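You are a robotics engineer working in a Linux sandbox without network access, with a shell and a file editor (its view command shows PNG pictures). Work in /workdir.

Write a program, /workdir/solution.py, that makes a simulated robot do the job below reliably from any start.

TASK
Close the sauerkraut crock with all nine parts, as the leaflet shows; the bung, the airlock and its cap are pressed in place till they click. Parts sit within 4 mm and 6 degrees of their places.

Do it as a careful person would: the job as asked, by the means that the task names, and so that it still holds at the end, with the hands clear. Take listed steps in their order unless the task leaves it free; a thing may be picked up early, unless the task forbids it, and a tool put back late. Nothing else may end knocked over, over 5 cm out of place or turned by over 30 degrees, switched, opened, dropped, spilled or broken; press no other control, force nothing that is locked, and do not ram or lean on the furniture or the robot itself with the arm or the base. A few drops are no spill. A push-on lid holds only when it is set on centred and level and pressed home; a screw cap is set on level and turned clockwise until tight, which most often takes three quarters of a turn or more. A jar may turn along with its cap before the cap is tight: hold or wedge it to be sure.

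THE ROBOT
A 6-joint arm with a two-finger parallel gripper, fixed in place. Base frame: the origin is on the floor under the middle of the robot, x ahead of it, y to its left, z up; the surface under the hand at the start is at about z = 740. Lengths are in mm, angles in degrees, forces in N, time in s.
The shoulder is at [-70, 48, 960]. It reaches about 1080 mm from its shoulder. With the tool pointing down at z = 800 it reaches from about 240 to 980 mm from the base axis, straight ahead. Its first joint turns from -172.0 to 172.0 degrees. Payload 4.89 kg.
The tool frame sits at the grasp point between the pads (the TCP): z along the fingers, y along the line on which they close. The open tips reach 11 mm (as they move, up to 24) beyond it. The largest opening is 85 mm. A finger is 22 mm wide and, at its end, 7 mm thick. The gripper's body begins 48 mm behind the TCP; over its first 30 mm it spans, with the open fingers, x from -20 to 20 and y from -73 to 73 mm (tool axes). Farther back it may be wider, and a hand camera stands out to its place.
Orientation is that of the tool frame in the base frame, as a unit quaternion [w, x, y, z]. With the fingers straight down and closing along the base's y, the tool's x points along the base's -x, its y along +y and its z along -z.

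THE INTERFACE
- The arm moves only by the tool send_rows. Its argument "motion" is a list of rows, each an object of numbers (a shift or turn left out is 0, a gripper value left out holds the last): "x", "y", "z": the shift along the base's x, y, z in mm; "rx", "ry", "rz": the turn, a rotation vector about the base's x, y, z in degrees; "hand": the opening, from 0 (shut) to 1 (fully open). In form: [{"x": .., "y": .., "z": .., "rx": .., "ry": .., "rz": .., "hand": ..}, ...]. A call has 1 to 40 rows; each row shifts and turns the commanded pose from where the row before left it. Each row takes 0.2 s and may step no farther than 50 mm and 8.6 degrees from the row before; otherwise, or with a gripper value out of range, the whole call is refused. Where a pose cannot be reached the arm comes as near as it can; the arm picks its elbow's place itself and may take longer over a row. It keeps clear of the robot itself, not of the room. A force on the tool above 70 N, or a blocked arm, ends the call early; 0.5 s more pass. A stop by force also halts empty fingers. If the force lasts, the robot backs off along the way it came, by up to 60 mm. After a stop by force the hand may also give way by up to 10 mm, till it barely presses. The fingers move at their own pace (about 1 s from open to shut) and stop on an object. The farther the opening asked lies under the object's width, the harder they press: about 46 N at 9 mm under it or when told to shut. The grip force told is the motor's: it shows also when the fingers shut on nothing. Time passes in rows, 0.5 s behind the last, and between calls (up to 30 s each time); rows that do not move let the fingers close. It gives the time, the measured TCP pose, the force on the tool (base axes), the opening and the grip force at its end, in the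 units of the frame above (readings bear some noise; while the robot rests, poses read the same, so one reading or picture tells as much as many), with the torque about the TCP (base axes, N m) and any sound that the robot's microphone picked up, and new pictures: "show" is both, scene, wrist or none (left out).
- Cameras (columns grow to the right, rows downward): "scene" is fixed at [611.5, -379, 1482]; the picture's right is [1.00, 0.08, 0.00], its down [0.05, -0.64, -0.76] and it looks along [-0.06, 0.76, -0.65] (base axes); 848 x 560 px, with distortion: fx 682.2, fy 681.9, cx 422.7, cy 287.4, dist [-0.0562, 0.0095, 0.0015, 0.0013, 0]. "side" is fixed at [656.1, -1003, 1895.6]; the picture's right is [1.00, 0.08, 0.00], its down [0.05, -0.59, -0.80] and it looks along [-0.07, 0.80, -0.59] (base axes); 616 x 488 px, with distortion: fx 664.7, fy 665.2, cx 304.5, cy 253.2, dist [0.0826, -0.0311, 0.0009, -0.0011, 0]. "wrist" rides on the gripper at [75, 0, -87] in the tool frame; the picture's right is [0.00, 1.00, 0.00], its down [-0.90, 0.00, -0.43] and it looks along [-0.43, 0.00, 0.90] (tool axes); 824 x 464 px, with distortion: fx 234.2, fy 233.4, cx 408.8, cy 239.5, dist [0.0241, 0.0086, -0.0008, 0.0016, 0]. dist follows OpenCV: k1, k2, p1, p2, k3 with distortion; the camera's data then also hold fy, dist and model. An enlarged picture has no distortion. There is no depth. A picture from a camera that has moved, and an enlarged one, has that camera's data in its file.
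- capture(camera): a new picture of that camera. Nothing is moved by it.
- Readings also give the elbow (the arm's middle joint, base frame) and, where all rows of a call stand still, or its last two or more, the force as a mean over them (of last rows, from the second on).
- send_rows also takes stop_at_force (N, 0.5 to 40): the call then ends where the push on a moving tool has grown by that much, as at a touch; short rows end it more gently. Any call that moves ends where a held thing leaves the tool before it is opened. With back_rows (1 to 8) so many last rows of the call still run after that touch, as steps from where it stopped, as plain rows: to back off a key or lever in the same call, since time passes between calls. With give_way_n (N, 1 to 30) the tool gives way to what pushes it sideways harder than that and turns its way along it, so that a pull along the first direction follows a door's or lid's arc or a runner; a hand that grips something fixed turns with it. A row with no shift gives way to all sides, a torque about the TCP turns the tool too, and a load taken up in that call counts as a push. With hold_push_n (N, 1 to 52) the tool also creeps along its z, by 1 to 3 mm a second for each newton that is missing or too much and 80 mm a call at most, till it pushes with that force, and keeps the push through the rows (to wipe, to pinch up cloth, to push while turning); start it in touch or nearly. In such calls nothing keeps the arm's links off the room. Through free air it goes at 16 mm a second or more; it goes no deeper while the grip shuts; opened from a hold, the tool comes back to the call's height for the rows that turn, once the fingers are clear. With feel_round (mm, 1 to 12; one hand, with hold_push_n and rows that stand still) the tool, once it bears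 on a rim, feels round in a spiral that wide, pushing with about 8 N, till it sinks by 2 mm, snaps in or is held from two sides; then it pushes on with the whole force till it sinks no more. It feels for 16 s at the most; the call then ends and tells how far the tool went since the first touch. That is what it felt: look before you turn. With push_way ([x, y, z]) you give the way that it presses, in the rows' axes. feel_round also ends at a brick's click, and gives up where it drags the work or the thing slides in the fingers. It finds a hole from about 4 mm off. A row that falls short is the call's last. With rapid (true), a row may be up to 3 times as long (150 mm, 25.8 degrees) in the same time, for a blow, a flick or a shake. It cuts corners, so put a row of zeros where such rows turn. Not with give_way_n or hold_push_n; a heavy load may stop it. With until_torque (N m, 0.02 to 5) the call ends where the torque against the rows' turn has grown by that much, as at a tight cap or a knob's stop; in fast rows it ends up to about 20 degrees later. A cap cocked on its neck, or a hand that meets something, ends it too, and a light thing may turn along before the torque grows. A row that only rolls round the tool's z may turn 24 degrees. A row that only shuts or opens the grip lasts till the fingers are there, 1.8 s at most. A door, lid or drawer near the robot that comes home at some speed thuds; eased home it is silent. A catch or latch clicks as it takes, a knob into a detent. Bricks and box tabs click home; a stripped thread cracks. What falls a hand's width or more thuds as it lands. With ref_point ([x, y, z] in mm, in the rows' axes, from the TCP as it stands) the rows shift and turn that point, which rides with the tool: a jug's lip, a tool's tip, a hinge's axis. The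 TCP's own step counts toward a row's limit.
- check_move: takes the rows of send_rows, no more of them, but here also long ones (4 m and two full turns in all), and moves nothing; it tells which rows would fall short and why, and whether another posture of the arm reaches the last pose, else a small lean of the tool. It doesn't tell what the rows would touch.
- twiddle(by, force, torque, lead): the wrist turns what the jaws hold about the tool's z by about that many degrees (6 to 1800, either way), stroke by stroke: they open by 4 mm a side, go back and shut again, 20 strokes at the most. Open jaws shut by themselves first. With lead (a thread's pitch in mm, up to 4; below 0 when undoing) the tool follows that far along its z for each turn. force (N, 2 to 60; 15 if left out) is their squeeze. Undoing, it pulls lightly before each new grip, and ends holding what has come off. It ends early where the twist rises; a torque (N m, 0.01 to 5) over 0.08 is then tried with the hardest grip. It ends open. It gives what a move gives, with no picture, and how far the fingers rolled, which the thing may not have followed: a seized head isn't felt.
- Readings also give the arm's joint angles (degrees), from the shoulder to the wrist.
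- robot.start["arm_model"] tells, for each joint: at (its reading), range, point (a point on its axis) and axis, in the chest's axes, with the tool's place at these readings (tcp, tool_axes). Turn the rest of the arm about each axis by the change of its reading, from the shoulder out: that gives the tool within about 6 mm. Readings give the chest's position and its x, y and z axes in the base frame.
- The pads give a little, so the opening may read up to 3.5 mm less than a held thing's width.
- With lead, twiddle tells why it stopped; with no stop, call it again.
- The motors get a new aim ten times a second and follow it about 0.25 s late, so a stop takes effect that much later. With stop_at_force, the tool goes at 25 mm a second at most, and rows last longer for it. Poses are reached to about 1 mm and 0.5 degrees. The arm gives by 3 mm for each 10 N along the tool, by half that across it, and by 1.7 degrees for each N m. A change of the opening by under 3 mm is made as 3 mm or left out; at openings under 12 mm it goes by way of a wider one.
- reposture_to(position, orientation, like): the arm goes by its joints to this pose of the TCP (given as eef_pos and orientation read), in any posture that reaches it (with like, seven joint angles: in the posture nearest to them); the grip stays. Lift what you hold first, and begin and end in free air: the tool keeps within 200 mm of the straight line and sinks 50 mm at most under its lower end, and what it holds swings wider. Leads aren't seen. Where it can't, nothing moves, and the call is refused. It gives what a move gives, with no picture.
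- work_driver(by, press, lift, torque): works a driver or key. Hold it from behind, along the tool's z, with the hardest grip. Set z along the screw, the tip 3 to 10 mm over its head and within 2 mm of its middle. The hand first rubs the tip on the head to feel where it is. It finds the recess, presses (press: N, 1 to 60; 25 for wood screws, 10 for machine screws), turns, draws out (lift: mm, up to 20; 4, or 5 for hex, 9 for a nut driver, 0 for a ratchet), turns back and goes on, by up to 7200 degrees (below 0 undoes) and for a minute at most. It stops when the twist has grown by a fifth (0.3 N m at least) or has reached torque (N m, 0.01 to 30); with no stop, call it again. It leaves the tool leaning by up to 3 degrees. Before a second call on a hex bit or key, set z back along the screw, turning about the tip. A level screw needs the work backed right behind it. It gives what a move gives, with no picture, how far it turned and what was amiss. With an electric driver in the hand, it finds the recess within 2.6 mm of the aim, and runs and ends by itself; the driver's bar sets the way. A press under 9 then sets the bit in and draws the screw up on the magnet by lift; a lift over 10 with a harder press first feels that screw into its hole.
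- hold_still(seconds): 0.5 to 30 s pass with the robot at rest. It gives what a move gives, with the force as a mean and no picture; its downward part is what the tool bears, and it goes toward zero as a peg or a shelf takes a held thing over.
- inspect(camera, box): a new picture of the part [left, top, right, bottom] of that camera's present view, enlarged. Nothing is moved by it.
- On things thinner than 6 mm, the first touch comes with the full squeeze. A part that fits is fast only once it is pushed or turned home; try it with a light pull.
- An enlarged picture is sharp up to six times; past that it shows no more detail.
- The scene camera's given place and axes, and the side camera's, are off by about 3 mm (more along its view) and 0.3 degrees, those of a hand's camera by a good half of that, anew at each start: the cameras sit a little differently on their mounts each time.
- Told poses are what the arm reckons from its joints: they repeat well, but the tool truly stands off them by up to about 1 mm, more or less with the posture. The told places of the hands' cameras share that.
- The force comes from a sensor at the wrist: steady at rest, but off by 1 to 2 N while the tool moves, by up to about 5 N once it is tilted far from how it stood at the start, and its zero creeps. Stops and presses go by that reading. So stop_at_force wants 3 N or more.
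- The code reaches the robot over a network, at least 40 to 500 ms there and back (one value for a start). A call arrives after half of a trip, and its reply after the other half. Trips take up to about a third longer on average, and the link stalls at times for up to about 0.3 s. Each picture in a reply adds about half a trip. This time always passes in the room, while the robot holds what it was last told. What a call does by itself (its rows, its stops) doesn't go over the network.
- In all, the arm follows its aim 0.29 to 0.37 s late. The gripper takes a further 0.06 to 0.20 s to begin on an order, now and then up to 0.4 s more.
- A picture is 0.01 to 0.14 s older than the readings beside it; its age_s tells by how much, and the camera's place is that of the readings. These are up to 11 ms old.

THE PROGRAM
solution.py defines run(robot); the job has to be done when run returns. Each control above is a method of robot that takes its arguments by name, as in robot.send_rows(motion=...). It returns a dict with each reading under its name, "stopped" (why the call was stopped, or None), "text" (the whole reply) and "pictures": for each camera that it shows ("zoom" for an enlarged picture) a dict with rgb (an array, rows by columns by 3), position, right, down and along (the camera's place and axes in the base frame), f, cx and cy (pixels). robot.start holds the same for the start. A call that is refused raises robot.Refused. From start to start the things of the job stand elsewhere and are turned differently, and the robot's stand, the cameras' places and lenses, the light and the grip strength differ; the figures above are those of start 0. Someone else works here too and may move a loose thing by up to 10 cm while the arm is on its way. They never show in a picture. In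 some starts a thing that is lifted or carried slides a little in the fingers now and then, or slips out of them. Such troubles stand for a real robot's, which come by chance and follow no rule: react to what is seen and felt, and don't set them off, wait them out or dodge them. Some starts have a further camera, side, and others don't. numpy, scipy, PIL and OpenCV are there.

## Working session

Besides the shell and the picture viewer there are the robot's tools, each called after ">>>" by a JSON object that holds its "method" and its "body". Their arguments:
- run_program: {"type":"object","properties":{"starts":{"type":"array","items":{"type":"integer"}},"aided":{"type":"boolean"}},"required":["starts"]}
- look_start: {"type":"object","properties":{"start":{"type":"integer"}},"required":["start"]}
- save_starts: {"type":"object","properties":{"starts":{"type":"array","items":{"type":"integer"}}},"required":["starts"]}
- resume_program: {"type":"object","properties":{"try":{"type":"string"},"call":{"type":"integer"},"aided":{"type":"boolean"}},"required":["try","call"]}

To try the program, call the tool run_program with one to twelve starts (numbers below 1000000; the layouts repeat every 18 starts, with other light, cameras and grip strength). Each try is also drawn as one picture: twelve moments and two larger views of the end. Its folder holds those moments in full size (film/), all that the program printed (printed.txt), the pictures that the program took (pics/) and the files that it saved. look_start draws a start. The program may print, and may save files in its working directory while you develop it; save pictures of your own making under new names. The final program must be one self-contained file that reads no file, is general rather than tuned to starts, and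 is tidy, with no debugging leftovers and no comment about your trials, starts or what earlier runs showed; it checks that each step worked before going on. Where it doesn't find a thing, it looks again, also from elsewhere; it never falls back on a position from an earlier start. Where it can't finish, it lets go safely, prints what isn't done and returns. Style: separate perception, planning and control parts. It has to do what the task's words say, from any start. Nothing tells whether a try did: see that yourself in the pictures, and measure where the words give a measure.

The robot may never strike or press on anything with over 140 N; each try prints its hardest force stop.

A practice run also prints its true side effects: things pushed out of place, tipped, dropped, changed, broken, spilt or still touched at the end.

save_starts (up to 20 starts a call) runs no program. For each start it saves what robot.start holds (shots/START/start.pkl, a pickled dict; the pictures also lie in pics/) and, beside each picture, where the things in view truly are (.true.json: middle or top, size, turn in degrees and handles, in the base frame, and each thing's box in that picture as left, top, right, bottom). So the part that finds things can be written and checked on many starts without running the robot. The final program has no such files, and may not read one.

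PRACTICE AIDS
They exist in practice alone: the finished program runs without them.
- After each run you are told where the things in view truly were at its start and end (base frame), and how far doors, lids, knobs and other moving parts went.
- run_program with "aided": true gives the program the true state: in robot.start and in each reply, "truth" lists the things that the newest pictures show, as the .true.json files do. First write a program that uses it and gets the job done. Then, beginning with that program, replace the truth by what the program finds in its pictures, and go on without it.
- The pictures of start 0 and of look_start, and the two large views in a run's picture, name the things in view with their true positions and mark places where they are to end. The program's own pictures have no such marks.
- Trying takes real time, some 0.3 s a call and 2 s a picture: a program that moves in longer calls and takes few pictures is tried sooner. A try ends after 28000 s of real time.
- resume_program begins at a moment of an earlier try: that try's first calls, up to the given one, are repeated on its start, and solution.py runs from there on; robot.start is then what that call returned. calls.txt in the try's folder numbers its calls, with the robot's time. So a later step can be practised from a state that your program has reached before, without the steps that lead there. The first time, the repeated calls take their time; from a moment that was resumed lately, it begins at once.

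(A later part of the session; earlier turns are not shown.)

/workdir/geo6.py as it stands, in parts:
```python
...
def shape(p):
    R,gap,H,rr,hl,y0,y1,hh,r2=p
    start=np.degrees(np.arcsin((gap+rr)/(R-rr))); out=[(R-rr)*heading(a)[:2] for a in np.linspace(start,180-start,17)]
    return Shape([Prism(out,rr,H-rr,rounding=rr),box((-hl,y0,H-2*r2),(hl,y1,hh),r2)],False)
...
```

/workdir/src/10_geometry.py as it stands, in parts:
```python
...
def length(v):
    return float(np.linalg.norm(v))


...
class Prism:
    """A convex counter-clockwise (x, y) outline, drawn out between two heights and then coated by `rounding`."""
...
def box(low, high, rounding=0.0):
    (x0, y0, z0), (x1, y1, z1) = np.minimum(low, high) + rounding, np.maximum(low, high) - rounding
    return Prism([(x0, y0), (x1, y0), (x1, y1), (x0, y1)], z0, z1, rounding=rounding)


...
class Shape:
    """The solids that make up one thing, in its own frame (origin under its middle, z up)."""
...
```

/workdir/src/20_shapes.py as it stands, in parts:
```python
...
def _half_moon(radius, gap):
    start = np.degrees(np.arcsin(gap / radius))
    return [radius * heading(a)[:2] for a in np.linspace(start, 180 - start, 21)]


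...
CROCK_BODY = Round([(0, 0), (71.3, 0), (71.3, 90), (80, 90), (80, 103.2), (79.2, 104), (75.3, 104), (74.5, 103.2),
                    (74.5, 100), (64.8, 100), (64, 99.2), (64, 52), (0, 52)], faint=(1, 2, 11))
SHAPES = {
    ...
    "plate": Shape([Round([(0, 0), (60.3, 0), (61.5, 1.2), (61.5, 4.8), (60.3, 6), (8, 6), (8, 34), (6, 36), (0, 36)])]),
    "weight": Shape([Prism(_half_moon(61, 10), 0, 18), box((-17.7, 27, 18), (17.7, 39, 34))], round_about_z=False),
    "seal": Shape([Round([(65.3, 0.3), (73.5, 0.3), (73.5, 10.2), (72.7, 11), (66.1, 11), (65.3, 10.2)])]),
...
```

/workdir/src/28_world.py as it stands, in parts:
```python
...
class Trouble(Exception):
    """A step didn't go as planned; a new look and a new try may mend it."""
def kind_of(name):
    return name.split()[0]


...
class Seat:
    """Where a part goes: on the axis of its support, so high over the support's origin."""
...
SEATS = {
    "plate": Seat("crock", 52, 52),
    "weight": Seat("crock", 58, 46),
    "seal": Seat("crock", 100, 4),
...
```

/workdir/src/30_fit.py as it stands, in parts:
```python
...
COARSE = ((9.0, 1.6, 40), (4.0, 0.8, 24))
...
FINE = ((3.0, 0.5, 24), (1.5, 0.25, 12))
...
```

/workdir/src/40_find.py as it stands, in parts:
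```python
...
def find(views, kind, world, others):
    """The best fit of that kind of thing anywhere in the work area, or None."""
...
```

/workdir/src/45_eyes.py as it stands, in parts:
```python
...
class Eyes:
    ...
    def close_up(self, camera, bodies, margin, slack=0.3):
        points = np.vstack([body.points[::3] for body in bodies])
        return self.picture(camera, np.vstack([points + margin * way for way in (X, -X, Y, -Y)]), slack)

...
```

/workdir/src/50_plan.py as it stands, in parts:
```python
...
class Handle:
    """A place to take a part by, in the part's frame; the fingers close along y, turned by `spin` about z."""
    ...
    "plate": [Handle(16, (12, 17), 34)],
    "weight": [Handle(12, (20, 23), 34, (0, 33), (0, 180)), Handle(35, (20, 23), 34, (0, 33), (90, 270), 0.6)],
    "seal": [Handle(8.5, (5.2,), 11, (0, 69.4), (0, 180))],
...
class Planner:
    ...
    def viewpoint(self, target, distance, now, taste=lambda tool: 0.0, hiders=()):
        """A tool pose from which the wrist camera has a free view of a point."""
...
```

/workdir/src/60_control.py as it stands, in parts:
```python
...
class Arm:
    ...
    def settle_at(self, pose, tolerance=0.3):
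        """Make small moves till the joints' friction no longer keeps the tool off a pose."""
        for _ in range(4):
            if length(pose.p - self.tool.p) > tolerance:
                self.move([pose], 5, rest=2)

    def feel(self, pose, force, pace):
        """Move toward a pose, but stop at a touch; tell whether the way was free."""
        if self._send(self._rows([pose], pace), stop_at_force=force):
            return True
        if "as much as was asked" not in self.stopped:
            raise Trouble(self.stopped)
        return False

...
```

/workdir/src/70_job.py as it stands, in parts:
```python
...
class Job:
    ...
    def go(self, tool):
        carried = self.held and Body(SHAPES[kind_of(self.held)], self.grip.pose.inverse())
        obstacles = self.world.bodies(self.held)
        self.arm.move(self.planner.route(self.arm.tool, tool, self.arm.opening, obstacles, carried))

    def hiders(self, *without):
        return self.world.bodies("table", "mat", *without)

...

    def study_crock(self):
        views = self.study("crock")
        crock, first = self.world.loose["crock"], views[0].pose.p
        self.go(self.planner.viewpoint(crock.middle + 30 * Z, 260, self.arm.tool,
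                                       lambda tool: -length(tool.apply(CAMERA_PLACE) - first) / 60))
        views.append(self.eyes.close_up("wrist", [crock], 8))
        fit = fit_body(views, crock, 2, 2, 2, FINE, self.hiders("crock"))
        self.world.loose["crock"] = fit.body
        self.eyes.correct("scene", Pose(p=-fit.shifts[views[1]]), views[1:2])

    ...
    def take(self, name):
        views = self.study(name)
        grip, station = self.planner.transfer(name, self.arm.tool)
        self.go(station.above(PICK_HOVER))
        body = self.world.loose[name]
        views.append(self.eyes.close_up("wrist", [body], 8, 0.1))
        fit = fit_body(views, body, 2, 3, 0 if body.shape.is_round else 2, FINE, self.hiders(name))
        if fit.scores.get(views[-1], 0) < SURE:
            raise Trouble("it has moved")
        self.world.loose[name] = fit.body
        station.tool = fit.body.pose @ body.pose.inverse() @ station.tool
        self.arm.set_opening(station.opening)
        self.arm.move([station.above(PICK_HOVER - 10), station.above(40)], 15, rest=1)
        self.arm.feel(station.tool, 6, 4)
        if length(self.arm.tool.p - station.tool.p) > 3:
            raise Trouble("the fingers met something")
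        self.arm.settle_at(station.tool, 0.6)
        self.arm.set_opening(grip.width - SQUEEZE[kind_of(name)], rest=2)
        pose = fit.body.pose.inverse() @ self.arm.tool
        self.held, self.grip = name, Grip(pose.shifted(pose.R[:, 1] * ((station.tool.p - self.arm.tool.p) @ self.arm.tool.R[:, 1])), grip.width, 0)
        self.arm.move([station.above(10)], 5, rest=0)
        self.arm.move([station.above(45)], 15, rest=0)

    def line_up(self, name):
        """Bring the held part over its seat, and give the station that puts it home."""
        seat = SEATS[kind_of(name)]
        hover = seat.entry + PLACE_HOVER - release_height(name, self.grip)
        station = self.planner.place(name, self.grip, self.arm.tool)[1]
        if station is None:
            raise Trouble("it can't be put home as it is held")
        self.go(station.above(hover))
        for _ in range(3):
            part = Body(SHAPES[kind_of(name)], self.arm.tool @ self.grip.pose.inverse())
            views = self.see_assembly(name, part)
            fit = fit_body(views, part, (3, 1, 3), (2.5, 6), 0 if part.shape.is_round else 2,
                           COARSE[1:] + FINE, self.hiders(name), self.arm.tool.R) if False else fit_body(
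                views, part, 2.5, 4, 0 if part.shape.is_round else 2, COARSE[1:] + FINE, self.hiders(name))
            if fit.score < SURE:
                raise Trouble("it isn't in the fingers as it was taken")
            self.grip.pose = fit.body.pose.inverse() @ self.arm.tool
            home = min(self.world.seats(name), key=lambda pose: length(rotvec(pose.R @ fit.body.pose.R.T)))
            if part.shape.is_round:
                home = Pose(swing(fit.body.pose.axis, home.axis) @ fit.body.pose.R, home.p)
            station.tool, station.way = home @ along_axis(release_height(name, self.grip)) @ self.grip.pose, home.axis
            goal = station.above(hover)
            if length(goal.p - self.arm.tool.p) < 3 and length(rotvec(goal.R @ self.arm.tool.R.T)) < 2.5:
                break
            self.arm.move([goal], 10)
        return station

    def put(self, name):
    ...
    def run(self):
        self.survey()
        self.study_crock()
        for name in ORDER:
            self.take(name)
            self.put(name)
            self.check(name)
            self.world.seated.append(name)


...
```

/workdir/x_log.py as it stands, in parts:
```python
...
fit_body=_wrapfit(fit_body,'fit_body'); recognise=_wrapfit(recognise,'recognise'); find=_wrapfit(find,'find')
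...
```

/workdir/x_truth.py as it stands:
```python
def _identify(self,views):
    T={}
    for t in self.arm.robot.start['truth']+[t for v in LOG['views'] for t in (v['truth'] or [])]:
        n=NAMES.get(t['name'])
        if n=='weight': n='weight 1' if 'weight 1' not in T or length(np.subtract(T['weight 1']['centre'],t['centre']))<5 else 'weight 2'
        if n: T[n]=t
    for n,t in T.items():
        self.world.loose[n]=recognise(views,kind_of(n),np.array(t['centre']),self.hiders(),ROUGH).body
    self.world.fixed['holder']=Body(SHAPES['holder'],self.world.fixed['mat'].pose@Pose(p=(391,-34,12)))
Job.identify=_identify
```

View /workdir/start0/pics/000_scene.png

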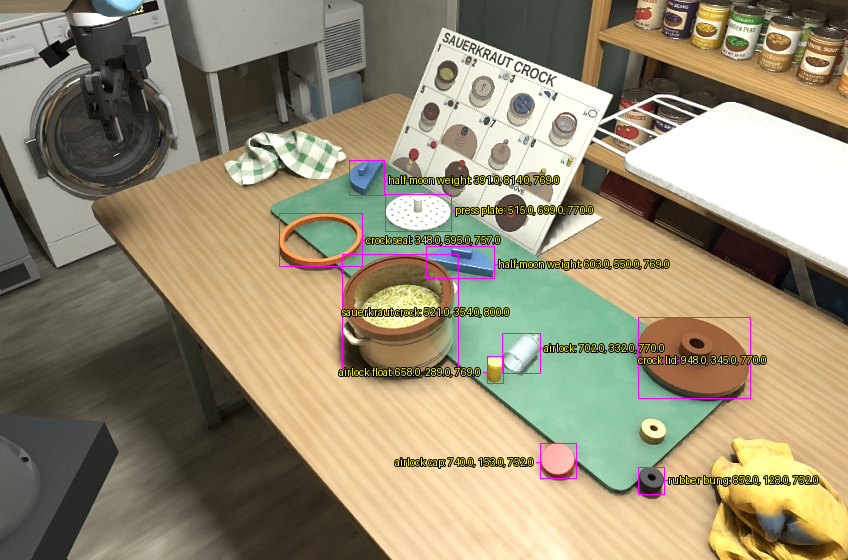

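```bash
cd /workdir; python3 - <<'E'
import re
def sub(f,a,b):
    s=open(f).read(); assert a in s,(f,a); open(f,'w').write(s.replace(a,b))
sub('src/20_shapes.py','''    "weight": Shape([Prism(_half_moon(61, 10), 0, 18), box((-17.7, 27, 18), (17.7, 39, 34))], round_about_z=False),''',
'''    "weight": Shape([Prism(_half_moon(59, 12), 2, 16, rounding=2), box((-17.5, 26.6, 13.6), (17.5, 37.9, 34), 2.2)],
                    round_about_z=False),''')
sub('src/20_shapes.py','180 - start, 21)','180 - start, 17)')
sub('src/20_shapes.py','(64, 52), (0, 52)','(64, 55), (0, 55)')
sub('src/28_world.py','Seat("crock", 52, 52)','Seat("crock", 55, 49)')
sub('src/28_world.py','Seat("crock", 58, 46)','Seat("crock", 61, 43)')
sub('src/50_plan.py','[Handle(12, (20, 23), 34, (0, 33), (0, 180)), Handle(35, (20, 23), 34, (0, 33), (90, 270), 0.6)]','[Handle(12, (20, 23), 34, (0, 32.3), (0, 180)), Handle(35, (20, 23), 34, (0, 32.3), (90, 270), 0.6)]')
sub('src/70_job.py','''            fit = fit_body(views, part, (3, 1, 3), (2.5, 6), 0 if part.shape.is_round else 2,
                           COARSE[1:] + FINE, self.hiders(name), self.arm.tool.R) if False else fit_body(
                views, part, 2.5, 4, 0 if part.shape.is_round else 2, COARSE[1:] + FINE, self.hiders(name))
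''','''            fit = fit_body(views, part, 2.5, 4, 0 if part.shape.is_round else 2, COARSE[1:] + FINE, self.hiders(name))
''')
sub('src/70_job.py','''        self.arm.feel(station.tool, 6, 4)
        if length(self.arm.tool.p - station.tool.p) > 3:
            raise Trouble("the fingers met something")
        self.arm.settle_at(station.tool, 0.6)
''','''        if self.arm.feel(station.tool, 6, 4):
            self.arm.settle_at(station.tool, 0.6)
        elif length(self.arm.tool.p - station.tool.p) > 3:
            raise Trouble("the fingers met something")
''')
sub('src/70_job.py','''            self.take(name)
            self.put(name)
''','''            for attempt in range(3):
                try:
                    self.take(name)
                    break
                except Trouble:
                    self.search(name)
            self.put(name)
''')
sub('src/70_job.py','''    def study_crock(self):''','''    def search(self, name):
        """Look for a thing around the place where it was."""
        last = self.world.loose.pop(name)
        self.go(self.planner.viewpoint(last.middle, 400, self.arm.tool))
        margin = 110
        views = [self.eyes.close_up("wrist", [last], margin, 0.6), self.eyes.close_up("scene", [last], margin, 1.2)]
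        fit = find(views, kind_of(name), self.world, self.hiders())
        self.world.loose[name] = fit.body if fit else last

    def study_crock(self):''')
E
python3 build.py x_log.py x_truth.py; sed -n 1,60p runs/009*/log.txt | cut -c1-220
```

```text
1629 lines
survey [call 0, cpu 0]
  fit0 fit_body mat v [0] 0.66 [0.66] mid [541.4 430.4 746. ] tilt 0.0 yaw -44.9 moved [1.5 3.7 0. ] 0.9deg
overviews [call 1, cpu 0]
   #2 t3.8 rows 13 [ 52.7 138.9   0.3]   -> [ 234.4  589.9 1116.4] F [-0.4  0.  -0. ] w 85.20 0.00  {"joints allow a turn about the tool's z of": [160.0, -190.0]}
   #6 t7.4 rows 12 [ 155.5 -155.6   -0.4]   -> [ 389.2  434.7 1115.5] F [-0.4 -0.6  0.2] w 85.20 0.10  {"joints allow a turn about the tool's z of": [180.0, -160.0]}
  fit1 fit_body other v [4] 0.58 [0.58] mid [ 389.   433.3 1124.3] tilt 179.7 yaw -134.6 moved [-0.3 -1.4  0.7] 0.0deg
   #11 t11.1 rows 12 [ 156.5 -155.7    0.5]   -> [ 546.4  279.  1115.8] F [-0.3 -0.   0.1] w 85.20 0.10  {"joints allow a turn about the tool's z of": [200.0, -140.0]}
   #15 t14.8 rows 12 [ 155.2 -155.3    0.2]   -> [ 701.5  123.6 1115.8] F [-0.4 -0.3  0.8] w 85.20 0.00  {"joints allow a turn about the tool's z of": [220.0, -130.0]}
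  fit2 fit_body mat v 8 0.81 [0.97, 0.87, 0.97, 0.67, 0.88] mid [543.7 431.5 746. ] tilt 0.0 yaw -44.9 moved [2.2 1.1 0. ] 0.0deg
  fit3 fit_body mat v [3, 7, 10, 13] 0.68 [0.71, 0.67, 0.64, 0.71] mid [542.  431.4 743.1] tilt 0.2 yaw -44.9 moved [-1.7 -0.1 -2.9] 0.2deg
  fit4 recognise crock v 12 0.73 [0.58, 0.86, 0.82, 0.69, 0.67] mid [522.7 453.1 803.6] tilt 0.3 yaw 134.8 
  fit5 recognise plate v 12 0.75 [0.81, 0.8, 0.7, 0.68] mid [443.  627.9 770.7] tilt 0.2 yaw -0.0 
  fit6 recognise weight v 12 0.67 [0.7, 0.61, 0.74, 0.53, 0.88] mid [437.4 273.  754.9] tilt 3.4 yaw 23.6 
  fit7 recognise weight v 12 0.58 [0.57, 0.66, 0.49, 0.65] mid [364.9 757.  768.8] tilt 3.7 yaw -45.4 
  fit8 recognise seal v 12 0.83 [0.85, 0.87, 0.82, 0.87, 0.79] mid [271.3 639.7 759. ] tilt 0.2 yaw -0.0 
  fit9 recognise lid v 12 0.80 [0.8, 0.77, 0.81, 0.82] mid [825.8 367.2 768.8] tilt 9.2 yaw -0.4 
  fit10 recognise float v 12 0.82 [0.82, 0.79, 0.83, 0.81, 0.8] mid [679.1 204.8 768.8] tilt 0.8 yaw -0.0 
  fit11 recognise bung v 12 0.84 [0.83, 0.78, 0.91] mid [762.8  76.  763.3] tilt 1.1 yaw -0.0 
  fit12 recognise airlock v 12 0.68 [0.62, 0.57, 0.68, 0.86] mid [647.1  65.1 757.3] tilt 89.7 yaw 16.9 
  fit13 recognise cap v 12 0.78 [0.79, 0.73, 0.8, 0.77, 0.82] mid [572.4 196.8 754.2] tilt 28.8 yaw -2.3 
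study_crock [call 18, cpu 13]
study crock [call 18, cpu 13]
   #19 t31.2 rows 17 [-170.9  337.3 -161.2]   -> [531.1 460.7 955.3] F [-0.6  0.1  0.6] w 85.20 0.10  {"joints allow a turn about the tool's z of": [180.0, -160.0]}
  fit14 recognise crock v [14, 15] 0.61 [0.71, 0.51] mid [522.8 452.9 804.8] tilt 0.1 yaw 134.8 
   #22 t38.6 rows 30 [111.1 -76.7 -32.1]   -> [641.1 383.2 923.6] F [ 0.6 -2.1 -0.3] w 85.20 0.00  {"joints allow a turn about the tool's z of": [330.0, -10.0]}
  fit15 fit_body crock v [14, 15, 16] 0.59 [0.7, 0.49, 0.58] mid [523.1 452.9 804.7] tilt 0.1 yaw 135.6 moved [ 0.3 -0.  -0.1] 0.7deg
take plate [call 23, cpu 14]
study plate [call 23, cpu 14]
   #24 t42.6 rows 15 [-218.3  256.4  -47.3]   -> [423.5 639.7 875.9] F [-0.8  0.2  0.1] w 85.20 0.10  {"joints allow a turn about the tool's z of": [270.0, -70.0]}
  fit16 recognise plate v [17, 18] 0.76 [0.75, 0.78] mid [444.3 628.3 771.3] tilt 0.1 yaw -0.0 
transfer plate [call 26, cpu 14]
   grip pitch 0 w 16 p [-0.   0.  36.8] lean 0 open 34
   #27 t45.2 rows 7 [ 20.8 -11.6 -25.9]   -> [444.2 628.  849.9] F [-0.8 -0.5  0.3] w 85.20 0.00  {"joints allow a turn about the tool's z of": [270.0, -70.0]}
  fit17 fit_body plate v [17, 18, 19] 0.77 [0.75, 0.78, 0.78] mid [444.4 628.4 771.4] tilt 0.1 yaw -0.0 moved [0.1 0.1 0.2] 0.0deg
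   #29 t47.2 rows 2 [0 0 0] hand 34.0  -> [444.2 628.  850. ] F [-0.7 -0.6  0.3] w 33.60 0.00  {"joints allow a turn about the tool's z of": [270.0, -70.0]}
   #30 t48.5 rows 3 [  0.1   0.3 -19.8]   -> [443.9 628.  830.3] F [-0.8 -0.4  0.6] w 33.60 0.10  {"joints allow a turn about the tool's z of": [270.0, -70.0]}
   #31 t51.4 rows 11 [  0.5   0.3 -40.1]  {'stop_at_force': 6} -> [444.4 628.4 790.5] F [-0.8 -0.7  0.3] w 33.60 0.10  {"joints allow a turn about the tool's z of": [270.0, -70.0]}
   #32 t53.2 rows 3 [0 0 0] hand 6.0  -> [444.4 628.4 790.5] F [-0.9 -0.6  0.4] w 15.60 44.40  {"joints allow a turn about the tool's z of": [270.0, -70.0]}
   #33 t54.3 rows 2 [-0.  -0.1  9.7]   -> [444.5 628.1 800.5] F [-0.5  0.  -1.2] w 15.60 44.30  {"joints allow a turn about the tool's z of": [270.0, -70.0]}
   #34 t55.6 rows 3 [-0.2  0.2 34.7]   -> [443.9 627.9 835.1] F [-0.7 -0.1 -1.1] w 15.60 44.50  {"joints allow a turn about the tool's z of": [270.0, -70.0]}
put plate [call 34, cpu 14]
line_up plate [call 34, cpu 14]
   #35 t59.2 rows 14 [  79.1 -175.1   84.7]   -> [523.1 453.2 920.1] F [-0.6 -0.6 -0.6] w 15.60 43.90  {"joints allow a turn about the tool's z of": [240.0, -100.0]}
  fit18 fit_body crock v [20, 21] 0.64 [0.78, 0.5] mid [523.3 452.6 804.8] tilt 0.2 yaw 135.7 moved [ 0.1 -0.3  0.1] 0.2deg
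  fit19 fit_body plate v [20, 21] 0.72 [0.73, 0.71] mid [522.8 453.3 900.8] tilt 0.1 yaw -49.7 moved [-0.3  0.1 -0.2] 0.0deg
   #38 t61.2 rows 5 [  0.2  -0.5 -23. ]   -> [523.4 452.3 896.4] F [-1.2 -0.4 -0.5] w 15.60 44.60  {"joints allow a turn about the tool's z of": [240.0, -100.0]}
   #39 t62.5 rows 3 [-0.1  0.4  0.7]   -> [523.  453.4 897.3] F [-0.3 -0.3 -0. ] w 15.60 44.10  {"joints allow a turn about the tool's z of": [240.0, -100.0]}
   #40 t63.8 rows 3 [ 0.3 -0.7 -0.2]   -> [523.5 452.5 897. ] F [-0.4 -0.3 -0.4] w 15.60 44.90  {"joints allow a turn about the tool's z of": [240.0, -100.0]}
   #41 t68.2 rows 19 [ -0.    0.1 -46.9]  {'stop_at_force': 4} -> [523.5 452.7 849.5] F [-0.4  0.2 -0.6] w 15.60 44.80  {"joints allow a turn about the tool's z of": [240.0, -100.0]}
   #42 t70.1 rows 14 [  0.   -0.1 -13.4]  {'stop_at_force': 4} -> [523.3 452.8 845.7] F [-1.6 -0.1  0.6] w 15.60 44.70 stopped in row 7: the force on the tool changed by as much as was asked; the commanded pose now lies 
   #43 t71.6 rows 2 [0 0 0] hand 25.0  -> [523.3 452.8 845.8] F [-1.2  0.1  0.3] w 24.80 0.10  {"joints allow a turn about the tool's z of": [240.0, -100.0]}
   #44 t72.9 rows 3 [ 0.1 -0.2 16.3]   -> [523.2 452.6 861.7] F [-0.8  0.  -0.2] w 24.80 0.00  {"joints allow a turn about the tool's z of": [240.0, -100.0]}
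   #45 t74.5 rows 5 [-0.   0.1 93.4]   -> [523.5 452.1 955.5] F [-0.8 -0.4  0. ] w 24.80 0.10  {"joints allow a turn about the tool's z of": [240.0, -100.0]}
   #46 t76.4 rows 2 [0 0 0] hand 85.0  -> [523.5 452.2 955.3] F [-0.7 -0.6 -0.2] w 85.20 0.00  {"joints allow a turn about the tool's z of": [240.0, -100.0]}
check plate [call 46, cpu 15]
  fit20 fit_body crock v [22, 23] 0.60 [0.7, 0.49] mid [523.4 452.7 804.8] tilt 0.1 yaw 135.7 moved [ 0.1  0.1 -0.1] 0.1deg
  fit21 fit_body plate v [22, 23] 0.70 [0.58, 0.81] mid [523.5 452.5 826.6] tilt 0.2 yaw -49.7 moved [ 0.3 -0.1  3.7] 0.3deg
   => ((0.23163404457594386, np.float64(3.804511437813023), 0.2007302093871258), 0.6964341805755093) [0.2 3.8 0.2]
take weight 1 [call 48, cpu 15]
study weight 1 [call 48, cpu 15]
```

>>> {"method": "run_program", "body": {"starts": [13,1], "aided": true}}

```text
start 13: the program ran to its end; ended at 421 s after 263 calls; force stops 0; side effects: none; picture: runs/010_start13/film.png
truly, at the start (base frame, mm): sauerkraut crock middle [523.0, 453.0, 804.0], turned -45.0 degrees; press plate middle [444.0, 628.0, 770.0], turned -45.0 degrees; half-moon weight middle [439.0, 271.0, 757.0], turned 23.0 degrees; half-moon weight middle [366.0, 755.0, 769.0], turned -45.0 degrees; crock seal middle [272.0, 640.0, 757.0], turned -45.0 degrees; crock lid middle [826.0, 367.0, 768.0], turned 81.0 degrees; airlock float middle [680.0, 204.0, 769.0], turned 131.0 degrees; rubber bung middle [763.0, 76.0, 764.0], turned -137.0 degrees; airlock middle [647.0, 65.0, 758.0], turned 107.0 degrees; airlock cap middle [573.0, 196.0, 756.0], turned 101.0 degrees
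truly, at the end (base frame, mm): sauerkraut crock middle [524.0, 453.0, 804.0], turned -45.0 degrees; press plate middle [524.0, 453.0, 825.0], turned -95.0 degrees; half-moon weight middle [548.0, 478.0, 830.0], turned -46.0 degrees; half-moon weight middle [499.0, 428.0, 830.0], turned 135.0 degrees; crock seal middle [524.0, 453.0, 857.0], turned -71.0 degrees; crock lid middle [524.0, 452.0, 874.0], turned 29.0 degrees; airlock float middle [515.0, 447.0, 933.0], turned -160.0 degrees; rubber bung middle [523.0, 452.0, 898.0], turned -116.0 degrees; airlock middle [519.0, 450.0, 924.0], turned 47.0 degrees; airlock cap middle [515.0, 448.0, 956.0], turned 124.0 degrees; green work board middle [545.0, 431.0, 754.0], turned -45.0 degrees; crock leaflet middle [580.0, 735.0, 873.0], turned -45.0 degrees

start 1: the program ran to its end; ended at 469 s after 279 calls; force stops 0; side effects: none; picture: runs/010_start1/film.png
truly, at the start (base frame, mm): sauerkraut crock middle [523.0, 523.0, 804.0], turned -45.0 degrees; press plate middle [444.0, 699.0, 770.0], turned -45.0 degrees; half-moon weight middle [379.0, 481.0, 769.0], turned -55.0 degrees; half-moon weight middle [366.0, 826.0, 769.0], turned -45.0 degrees; crock seal middle [218.0, 653.0, 757.0], turned -122.0 degrees; crock lid middle [775.0, 468.0, 770.0], turned -126.0 degrees; airlock float middle [597.0, 219.0, 757.0], turned 94.0 degrees; rubber bung middle [768.0, 153.0, 764.0], turned 113.0 degrees; airlock middle [683.0, 219.0, 770.0], turned -139.0 degrees; airlock cap middle [637.0, 265.0, 758.0], turned 166.0 degrees; yellow t-shirt middle [925.0, 81.0, 772.0], its own corners (two of the hem, then the upper outer ends) [[984.0, 28.0, 741.0], [927.0, 73.0, 741.0], [959.0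, 185.0, 741.0], [909.0, -12.0, 741.0]], the middle of its top edge [881.0, 156.0, 745.0], 20% lying open
truly, at the end (base frame, mm): sauerkraut crock middle [523.0, 524.0, 804.0], turned -45.0 degrees; press plate middle [523.0, 523.0, 825.0], turned -17.0 degrees; half-moon weight middle [547.0, 549.0, 830.0], turned -44.0 degrees; half-moon weight middle [498.0, 498.0, 830.0], turned 135.0 degrees; crock seal middle [523.0, 524.0, 857.0], turned -114.0 degrees; crock lid middle [524.0, 524.0, 874.0], turned -46.0 degrees; airlock float middle [524.0, 522.0, 930.0], turned -175.0 degrees; rubber bung middle [524.0, 524.0, 893.0], turned -160.0 degrees; airlock middle [524.0, 524.0, 920.0], turned -6.0 degrees; airlock cap middle [524.0, 524.0, 952.0], turned -146.0 degrees; green work board middle [544.0, 502.0, 754.0], turned -45.0 degrees; crock leaflet middle [579.0, 806.0, 873.0], turned -45.0 degrees
```

```bash
cd /workdir; sed -i 's/ and a\[:6\]!=.joints.}/ and a[:6]!="joints"}/' x_log.py; sed 's/{"joints allow[^}]*}//' runs/010_start1/log.txt | awk '/^take seal/{p=1} p' | cut -c1-200 | grep -v "^study\|^transfer" | head -150
```

```text
take seal [call 107, cpu 16]
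   #108 t184.4 rows 15 [-269.1  173.4  -95.7]   -> [230.  673.2 864.1] F [-0.6 -0.3 -0.2] w 85.10 0.00  
  fit34 recognise seal v [38, 39] 0.53 [0.46, 0.6] mid [218.2 653.6 758.3] tilt 0.4 yaw 0.0 
   grip pitch 0 w 8.50 p [ 0.  69.4 30. ] lean 0 open 26.50
   #111 t187.7 rows 8 [ 47.4 -54.8 -21. ]   -> [277.6 618.3 843.1] F [-0.8 -0.6 -0.1] w 85.10 0.00  
  fit35 fit_body seal v [38, 39, 40] 0.49 [0.45, 0.61, 0.42] mid [218.3 653.3 758.2] tilt 0.4 yaw 0.0 moved [ 0.1 -0.3 -0.1] 0.3deg
   #113 t190.0 rows 2 [0 0 0] hand 26.5  -> [277.6 618.3 843.1] F [-0.9 -0.4 -0. ] w 26.40 0.00  
   #114 t191.3 rows 3 [ -0.   -0.4 -20.2]   -> [277.7 618.3 823.1] F [-0.2 -0.4  0.9] w 26.40 0.00  
   #115 t194.3 rows 11 [  0.1  -0.6 -40.2]  {'stop_at_force': 6} -> [277.8 616.3 782. ] F [-0.5 -0.6 -0.1] w 26.40 0.10  
   #116 t195.7 rows 3 [-0.   1.4  0.9]   -> [278.1 618.7 783.4] F [-0.6 -0.1 -0.1] w 26.40 0.00  
   #117 t197.0 rows 3 [-0.3 -1.  -0.5]   -> [277.  617.6 782.4] F [-0.7 -0.3  0.1] w 26.40 0.10  
   #118 t198.4 rows 3 [0.8 0.1 0.5]   -> [278.  617.7 783.3] F [-0.8 -0.9 -0.5] w 26.40 0.10  
   #119 t200.3 rows 3 [0 0 0] hand 2.5  -> [277.9 617.6 783.3] F [-0.6 -0.7 -0.4] w 8.70 42.40  
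   #120 t201.5 rows 2 [-0.2  0.2  9.6]   -> [277.8 617.6 792.6] F [-1.2 -0.4 -0.8] w 8.70 42.90  
   #121 t202.8 rows 3 [-0.3  0.3 35.3]   -> [278.  617.8 827.7] F [-0.9 -0.6 -1.1] w 8.70 42.80  
put seal [call 121, cpu 17]
line_up seal [call 121, cpu 17]
   #122 t207.2 rows 17 [ 309.5 -119.8   84.8]   -> [587.7 498.1 912.7] F [-0.2 -0.2 -1. ] w 8.70 42.90  
  fit36 fit_body crock v [41, 42] 0.55 [0.49, 0.61] mid [523.6 523.8 803.8] tilt 0.2 yaw 136.0 moved [ 0.1 -0.3 -0.1] 0.1deg
  fit37 fit_body seal v [41, 42] 0.48 [0.42, 0.54] mid [524.3 524.  887. ] tilt 0.4 yaw 9.1 moved [ 0.8  0.2 -0.4] 0.4deg
   #125 t209.7 rows 5 [ -0.8  -0.1 -22.6]   -> [586.8 498.  890.2] F [-0.5 -0.5 -0.1] w 8.70 42.80  
   #126 t212.8 rows 14 [  0.2  -0.  -13.1]  {'stop_at_force': 4} -> [586.7 498.3 883.5] F [-0.5  0.   0.8] w 8.70 43.30 stopped in row 12: the force on the tool changed by as much as was asked; t {'st
   #127 t214.3 rows 2 [0 0 0] hand 17.5  -> [586.7 498.3 883.6] F [-0.6 -0.   0. ] w 17.70 0.10  
   #128 t215.9 rows 4 [ 0.2 -0.2 19.5]   -> [587.7 497.1 902.8] F [-0.2 -0.9 -0.5] w 17.70 0.10  
   #129 t217.2 rows 3 [-0.9  1.1 45.3]   -> [586.1 498.9 948.5] F [-1.  -0.7 -0.7] w 17.70 0.00  
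   #130 t219.2 rows 2 [0 0 0] hand 85.0  -> [586.1 498.8 948.4] F [-0.9 -0.7 -1. ] w 85.10 0.10  
check seal [call 130, cpu 17]
  fit38 fit_body crock v [43, 44] 0.57 [0.49, 0.65] mid [523.6 523.9 803.7] tilt 0.2 yaw 135.9 moved [-0.1  0.1 -0.1] 0.2deg
  fit39 fit_body seal v [43, 44] 0.55 [0.45, 0.65] mid [522.9 524.3 857.7] tilt 0.3 yaw 9.1 moved [-0.6  0.3  0.2] 0.1deg
   => ((0.6058905344971403, np.float64(0.3120180224031177), 0.1108430308455263), 0.5499175366857418) [0.6 0.3 0.1]
take lid [call 132, cpu 18]
   #133 t222.9 rows 11 [190.   -7.5 -67.4]   -> [776.1 491.3 881. ] F [-0.7 -0.1  0.2] w 85.10 0.10  
  fit40 recognise lid v [45, 46] 0.58 [0.4, 0.75] mid [775.4 468.6 770.2] tilt 0.1 yaw -0.0 
   grip pitch 0 w 44 p [-0.   0.  41.7] lean 0 open 62
   #136 t225.9 rows 7 [ -0.8 -22.5 -27.5]   -> [775.6 469.2 852.8] F [-0.2  0.  -0. ] w 85.10 0.10  
  fit41 fit_body lid v [45, 46, 47] 0.58 [0.4, 0.75, 0.58] mid [775.4 469.  770.4] tilt 0.2 yaw -0.0 moved [-0.1  0.3  0.1] 0.0deg
   #138 t227.7 rows 2 [0 0 0] hand 62.0  -> [775.7 469.2 852.8] F [-0.3  0.2  0.1] w 62.30 0.00  
   #139 t229.1 rows 3 [ -0.4  -0.1 -19.2]   -> [775.4 469.2 834.2] F [-0.4 -1.2 -0.6] w 62.30 0.00  
   #140 t232.1 rows 11 [ -0.   -0.1 -40.6]  {'stop_at_force': 6} -> [775.3 469.4 793.1] F [-0.7 -0.8  0.2] w 62.30 0.10  
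   #141 t233.4 rows 3 [ 0.1 -0.3  0.5]   -> [775.  469.1 794.1] F [-0.4 -0.5 -0.1] w 62.30 0.00  
   #142 t234.8 rows 3 [ 0.4 -0.  -0.5]   -> [775.5 469.3 793.3] F [-0.3 -1.1 -0.1] w 62.30 0.00  
   #143 t236.9 rows 3 [0 0 0] hand 34.0  -> [775.2 469.3 793.3] F [-1.6 -0.9 -0. ] w 43.50 49.00  
   #144 t238.3 rows 3 [ 0.1 -0.2 10.3]   -> [776.  468.8 803.2] F [-0.1 -0.6 -5.4] w 43.50 49.50  
   #145 t239.7 rows 3 [-0.7  0.3 35.4]   -> [775.1 468.9 838.8] F [-0.1 -0.4 -5.6] w 43.50 49.80  
put lid [call 145, cpu 18]
line_up lid [call 145, cpu 18]
   #146 t243.9 rows 17 [-252.    55.3   91.3]   -> [522.9 523.6 930.2] F [-0.2 -0.5 -4.9] w 43.50 48.90  
  fit42 fit_body crock v [48, 49] 0.58 [0.56, 0.59] mid [523.9 523.6 804.1] tilt 0.2 yaw 135.8 moved [ 0.3 -0.2  0.4] 0.1deg
  fit43 fit_body lid v [48, 49] 0.66 [0.65, 0.68] mid [523.6 524.  907.1] tilt 0.3 yaw 79.7 moved [ 0.4  0.3 -0.1] 0.4deg
   #149 t246.4 rows 5 [  0.   -0.1 -22.6]   -> [523.2 524.  908. ] F [-0.8  0.1 -5. ] w 43.50 49.00  
   #150 t247.8 rows 3 [-0.3 -0.5 -0.4]   -> [522.5 524.  907.3] F [-0.3 -0.1 -4.7] w 43.50 49.60  
   #151 t249.2 rows 3 [ 0.4 -0.5  0.3]   -> [523.6 523.  907.7] F [-0.4 -0.4 -5. ] w 43.50 49.70  
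   #152 t250.5 rows 3 [-0.7  0.5 -0.1]   -> [522.5 523.  907.2] F [-0.3 -0.4 -5.1] w 43.50 50.10  
   #153 t251.9 rows 3 [0.4 0.5 0.4]   -> [522.4 524.2 907.7] F [-0.6 -0.5 -5.5] w 43.50 49.10  
   #154 t255.5 rows 17 [  0.6  -0.7 -16.1]  {'stop_at_force': 4} -> [523.5 524.1 897.5] F [-0.5 -0.5 -5. ] w 43.50 49.70 stopped in row 15: the force on the tool changed by as much as was asked; t {'s
   #155 t256.9 rows 2 [0 0 0] hand 53.0  -> [523.5 524.2 897.6] F [-0.5 -0.1 -1.2] w 53.20 0.10  
   #156 t258.4 rows 4 [-0.6 -0.7 20. ]   -> [522.4 523.3 917.8] F [-0.7 -0.4  0.2] w 53.20 0.10  
   #157 t259.8 rows 3 [ 0.4  0.4 47.8]   -> [522.4 523.2 965.4] F [-0.6 -0.7 -0.5] w 53.20 0.00  
   #158 t261.6 rows 2 [0 0 0] hand 85.0  -> [522.4 523.2 965.3] F [-0.8 -0.7 -0.6] w 85.10 0.00  
check lid [call 158, cpu 19]
  fit44 fit_body crock v [50, 51] 0.63 [0.64, 0.62] mid [524.3 524.3 804. ] tilt 0.3 yaw 136.1 moved [ 0.5  0.6 -0. ] 0.4deg
  fit45 fit_body lid v [50, 51] 0.63 [0.54, 0.73] mid [524.3 524.6 874.4] tilt 0.2 yaw 79.7 moved [ 0.6  0.8 -0.2] 0.1deg
   => ((0.41400655660699304, np.float64(-0.1501929060571996), 0.08020564397780047), 0.6303104368362986) [ 0.4 -0.2  0.1]
take bung [call 160, cpu 19]
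   #161 t266.7 rows 18 [ 240.8 -347.2  -95.1]   -> [763.4 176.4 870.1] F [ 0.3 -0.5 -0. ] w 85.10 0.00  
  fit46 recognise bung v [52, 53] 0.69 [0.75, 0.63] mid [768.9 153.6 763.6] tilt 0.2 yaw 0.0 
   grip pitch 0 w 30 p [-0.  0. 38.] lean 0 open 48
   #164 t270.0 rows 6 [  5.8 -22.9 -20.5]   -> [769.  154.  849.8] F [-0.3 -0.6  0.2] w 85.10 0.10  
  fit47 fit_body bung v [52, 53, 54] 0.63 [0.74, 0.6, 0.56] mid [768.6 153.8 763.6] tilt 0.2 yaw 0.0 moved [-0.3  0.2 -0. ] 0.1deg
   #166 t272.1 rows 2 [0 0 0] hand 48.0  -> [769. 153. 850.] F [-0.5 -0.6 -0.1] w 48.10 0.00  
   #167 t273.5 rows 3 [ -0.2   0.7 -20.5]   -> [768.8 154.2 828.7] F [-1.1  0.1  0.8] w 48.10 0.10  
   #168 t276.2 rows 10 [ -0.1  -0.4 -39.2]  {'stop_at_force': 6} -> [769.1 154.4 790.2] F [-0.8  0.1  0.6] w 48.10 0.10  
   #169 t277.6 rows 3 [-0.4 -0.6 -0.7]   -> [769.1 153.3 789.1] F [-0.5 -0.1  0.6] w 48.10 0.00  
   #170 t279.0 rows 3 [-0.4  0.5  0.4]   -> [768.  154.3 790.3] F [ 0.1 -0.1  0.3] w 48.10 0.10  
   #171 t280.3 rows 3 [ 0.7 -0.5 -0.8]   -> [769.2 154.2 789.1] F [-0.4 -0.4 -0.1] w 48.10 0.10  
   #172 t281.7 rows 3 [-0.5 -0.4  0.4]   -> [768.1 153.3 789.3] F [ 0.  -0.5 -0. ] w 48.10 0.00  
   #173 t283.6 rows 3 [0 0 0] hand 22.0  -> [768.1 153.4 789.6] F [ 0.2 -0.6  0.8] w 25.30 14.00  
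   #174 t284.8 rows 2 [0.6 0.4 9.9]   -> [769.  153.3 799. ] F [-0.6  0.  -0.6] w 25.30 13.80  
   #175 t286.2 rows 3 [-0.2  0.4 35.5]   -> [768.7 154.1 834.8] F [-0.3  0.4  0.2] w 25.30 13.70  
put bung [call 175, cpu 20]
line_up bung [call 175, cpu 20]
   #176 t291.2 rows 21 [-244.4  370.6  122.1]   -> [524.  524.8 956.8] F [-0.  -0.4 -0.3] w 25.30 14.80  
  fit48 fit_body lid v [55, 56] 0.75 [0.74, 0.75] mid [524.  524.5 874.6] tilt 0.2 yaw 79.7 moved [-0.3 -0.1  0.2] 0.0deg
  fit49 fit_body bung v [55, 56] 0.35 [0.31, 0.39] mid [524.5 523.6 931.3] tilt 0.0 yaw 83.3 moved [ 0.7 -1.2  0.5] 0.1deg
   #179 t294.2 rows 5 [ -0.7   0.9 -23.2]   -> [523.2 526.1 933.4] F [-0.2 -0.5  0.4] w 29.30 34.50  
   #180 t295.6 rows 3 [ 0.1 -0.4  0.2]   -> [523.4 526.1 934.6] F [-0.2 -0.6  0.2] w 29.30 35.70  
   #181 t296.9 rows 3 [-0.1 -0.4 -1. ]   -> [523.2 524.8 933.4] F [-0.3 -0.5 -0.2] w 29.30 35.40  
   #182 t298.3 rows 3 [0.1 0.9 0.2]   -> [523.1 526.1 933.4] F [-0.6 -0.8 -0.1] w 29.30 35.50  
   #183 t299.6 rows 3 [ 0.2 -0.4  0.2]   -> [524.1 525.9 933.5] F [-0.6 -0.8 -0.1] w 29.30 35.60  
   #184 t301.9 rows 21 [ -0.7  -0.2 -20.9]  {'stop_at_force': 4} -> [523.3 525.8 928.6] F [-0.3 -1.1  1.4] w 29.30 35.30 stopped in row 8: the force on the tool changed by as much as was asked; th {'s
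   #185 t305.6 rows 15 [0 0 0]  {'hold_push_n': 30, 'push_way': array([ 0.,  0., -1.])} -> [524.  524.6 916.8] F [-4.8 -6.8 23.6] w 29.30 35.20  {'heard': 'snap'}
   #186 t307.8 rows 2 [0 0 0] hand 39.0  -> [524.2 524.7 916.9] F [-0.3 -0.7  0.7] w 39.10 0.20  
   #187 t309.4 rows 4 [-0.9  1.  21.7]   -> [522.8 526.1 924. ] F [-0.9 -0.4 -0.5] w 39.10 0.10  
   #188 t310.9 rows 4 [ 0.4 -0.4 67.6]   -> [523.2 526.3 990.9] F [-0.5 -0.3 -0.7] w 39.10 0.10  
   #189 t312.7 rows 2 [0 0 0] hand 85.0  -> [523.2 526.1 990.9] F [-0.6 -0.1 -0.3] w 84.70 0.00  
check bung [call 189, cpu 20]
  fit50 fit_body lid v [57, 58] 0.76 [0.7, 0.81] mid [524.3 525.  874.7] tilt 0.1 yaw 79.7 moved [0.3 0.5 0.1] 0.1deg
  fit51 fit_body bung v [57, 58] 0.75 [0.76, 0.73] mid [524.2 525.  893.1] tilt 0.1 yaw 83.3 moved [0.3 0.5 0. ] 0.3deg
   => ((0.07043596584641491, np.float64(-0.09347720458420739), 0.26124882077357636), 0.7452200766327708) [ 0.1 -0.1  0.3]
take airlock [call 191, cpu 20]
   #192 t317.2 rows 15 [ 164.8 -259.7 -123.7]   -> [688.5 265.7 867.4] F [-0.9 -0.4  0.5] w 84.70 0.00  
  fit52 recognise airlock v [59, 60] 0.68 [0.73, 0.63] mid [685.7 216.6 768.8] tilt 89.7 yaw -47.9 
   grip pitch 45 w 36 p [-13.    0.   56.3] lean 45 open 54
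   #195 t326.6 rows 29 [ 13.9 -34.3 -25.5]   -> [702.3 232.1 841. ] F [-1.2 -0.2  0.3] w 84.70 0.00  
  fit53 fit_body airlock v [59, 60, 61] 0.67 [0.7, 0.65, 0.67] mid [685.3 216.4 768.6] tilt 89.9 yaw -48.1 moved [-0.4 -0.2 -0.3] 0.2deg
   #197 t328.6 rows 2 [0 0 0] hand 54.0  -> [702.3 232.1 841. ] F [-1.2 -0.2  0.2] w 54.00 0.10  
   #198 t330.0 rows 3 [ -0.4  -0.9 -19.4]   -> [702.4 231.3 821.2] F [-1.  -0.3  0.1] w 54.00 0.00  
   #199 t332.7 rows 10 [ -0.5  -0.1 -39.6]  {'stop_at_force': 6} -> [702.2 231.2 781.5] F [-0.4 -0.3  1.4] w 54.00 0.00  
   #200 t334.7 rows 3 [0 0 0] hand 30.0  -> [702.3 231.3 781.7] F [-0.4 -0.5  1. ] w 35.10 27.40  
   #201 t335.8 rows 2 [-0.4 -0.1  9.9]   -> [702.2 231.3 791.5] F [-0.2  0.2 -0.2] w 35.10 27.60  
   #202 t337.2 rows 3 [-0.3 -0.1 35.1]   -> [701.7 231.6 826.3] F [-0.3 -0.7 -0.2] w 35.10 27.10  
put airlock [call 202, cpu 23]
line_up airlock [call 202, cpu 23]
   #203 t343.5 rows 27 [-164.7  289.4  161.4]   -> [536.4 521.5 987.3] F [-0.7 -0.8 -0.1] w 35.10 26.90  
  fit54 fit_body bung v [62, 63] 0.65 [0.56, 0.74] mid [523.7 525.  892.4] tilt 0.3 yaw 83.3 moved [-0.5  0.  -0.7] 0.4deg
  fit55 fit_body airlock v [62, 63] 0.61 [0.61, 0.61] mid [524.3 525.3 965.1] tilt 0.5 yaw 133.0 moved [0.5 0.  0.4] 0.7deg
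   #206 t345.9 rows 5 [ -0.7  -0.4 -23.8]   -> [535.4 521.5 964. ] F [-0.4 -0.8  0. ] w 35.10 28.20  
   #207 t347.2 rows 3 [ 0.3 -0.4 -0.5]   -> [536.5 521.7 963.6] F [-0.5 -1.1  0.4] w 35.10 27.10  
   #208 t348.6 rows 3 [-0.8 -0.6 -0.1]   -> [535.7 520.5 963.6] F [-0.7 -1.3  0. ] w 35.10 27.40  
   #209 t349.9 rows 3 [-0.   0.6 -0.1]   -> [535.6 520.5 963.7] F [-1.  -0.7 -0.3] w 35.10 26.50  
   #210 t351.3 rows 3 [ 0.1  0.6 -0.2]   -> [535.4 521.7 962.7] F [-0.4 -1.3 -0.1] w 35.10 27.30  
   #211 t353.5 rows 29 [  0.4  -0.5 -28.2]  {'stop_at_force': 4} -> [535.5 521.6 958.8] F [-0.8 -1.  -0.8] w 35.10 27.30 stopped in row 8: the force on the tool changed by as much as was asked; th {'s
   #212 t357.2 rows 15 [0 0 0]  {'hold_push_n': 30, 'push_way': array([ 0.,  0., -1.])} -> [536.4 521.1 939.3] F [-2.4 -2.6 21.3] w 34.80 26.50  
   #213 t359.6 rows 2 [0 0 0] hand 45.0  -> [536.5 520.9 939.6] F [-0.3 -1.   0.2] w 45.20 0.10  
   #214 t361.2 rows 4 [-0.8  0.2 20.9]   -> [535.4 522.4 949.3] F [-0.1 -0.5  0.2] w 45.20 0.10  
   #215 t362.8 rows 4 [-0.  -1.3 72.2]   -> [ 535.2  520.7 1021.7] F [-1.3 -1.5 -0.7] w 45.20 0.00  
   #216 t364.5 rows 2 [0 0 0] hand 85.0  -> [ 535.1  520.7 1021.6] F [-1.3 -1.4 -0.8] w 85.10 0.10  
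check airlock [call 216, cpu 23]
  fit56 fit_body bung v [64, 65] 0.55 [0.45, 0.66] mid [523.8 525.2 892.4] tilt 0.9 yaw 83.3 moved [0.1 0.2 0. ] 0.8deg
  fit57 fit_body airlock v [64, 65] 0.73 [0.71, 0.76] mid [523.9 525.2 919.4] tilt 0.0 yaw 133.0 moved [0.3 0.1 1. ] 0.3deg
   => ((0.39668708825272453, np.float64(0.9933293460101709), 0.8929563776785594), 0.7333457205100431) [0.4 1.  0.9]
take float [call 218, cpu 24]
   #219 t369.4 rows 17 [  63.2 -277.4 -160. ]   -> [598.1 243.7 861.6] F [-0.7 -0.2  0.1] w 85.10 0.10  
  fit58 recognise float v [66, 67] 0.73 [0.76, 0.7] mid [597.6 220.4 755.7] tilt 0.4 yaw 0.0 
   grip pitch 0 w 21 p [-0.   0.  46.6] lean 0 open 39
   #222 t372.9 rows 7 [ -1.  -23.  -16.3]   -> [597.5 220.6 845.7] F [-0.5 -0.2 -0.2] w 85.10 0.10  
  fit59 fit_body float v [66, 67, 68] 0.69 [0.76, 0.69, 0.64] mid [597.7 220.3 756.5] tilt 0.2 yaw -0.0 moved [ 0.1 -0.1  0.8] 0.2deg
   #224 t375.1 rows 2 [0 0 0] hand 39.0  -> [597.5 220.6 845.7] F [-0.5 -0.  -0.1] w 38.80 0.10  
   #225 t376.5 rows 3 [ -0.1  -0.2 -19.6]   -> [597.2 220.6 825.7] F [-0.4 -0.3  0.3] w 38.80 0.00  
   #226 t379.3 rows 10 [  0.4  -0.3 -39.6]  {'stop_at_force': 6} -> [597.7 220.6 785.4] F [-0.6 -0.3  0. ] w 38.80 0.10  
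   #227 t380.6 rows 3 [-0.1 -0.3  0.7]   -> [597.  220.  786.9] F [-0.8 -0.6  0.1] w 38.80 0.10  
   #228 t382.0 rows 3 [ 0.6  0.3 -0.8]   -> [598.  220.8 785.8] F [-1.  -0.6 -0.1] w 38.80 0.00  
   #229 t383.3 rows 3 [-0.4 -0.5  0.3]   -> [598.  219.8 785.7] F [-0.6 -0.5  0.1] w 38.80 0.10  
   #230 t384.7 rows 3 [-0.4  0.5  0.4]   -> [597.  219.9 786.8] F [-0.3 -0.6 -0.1] w 38.80 0.10  
   #231 t386.7 rows 3 [0 0 0] hand 16.0  -> [597.  220.3 786.9] F [-0.6 -0.5 -0.3] w 20.30 22.20  
   #232 t387.8 rows 2 [0.6 0.  9.2]   -> [597.7 220.3 795.2] F [-0.8 -0.1 -0.3] w 20.30 22.70  
   #233 t389.2 rows 3 [-0.3  0.2 35.9]   -> [597.5 220.5 832.2] F [-0.6 -0.4 -0.1] w 20.30 22.20  
put float [call 233, cpu 25]
line_up float [call 233, cpu 25]
   #234 t395.6 rows 28 [-73.5 304.7 194.6]   -> [ 524.8  524.5 1025.8] F [-0.6 -0.6  0.2] w 20.30 22.10  
```

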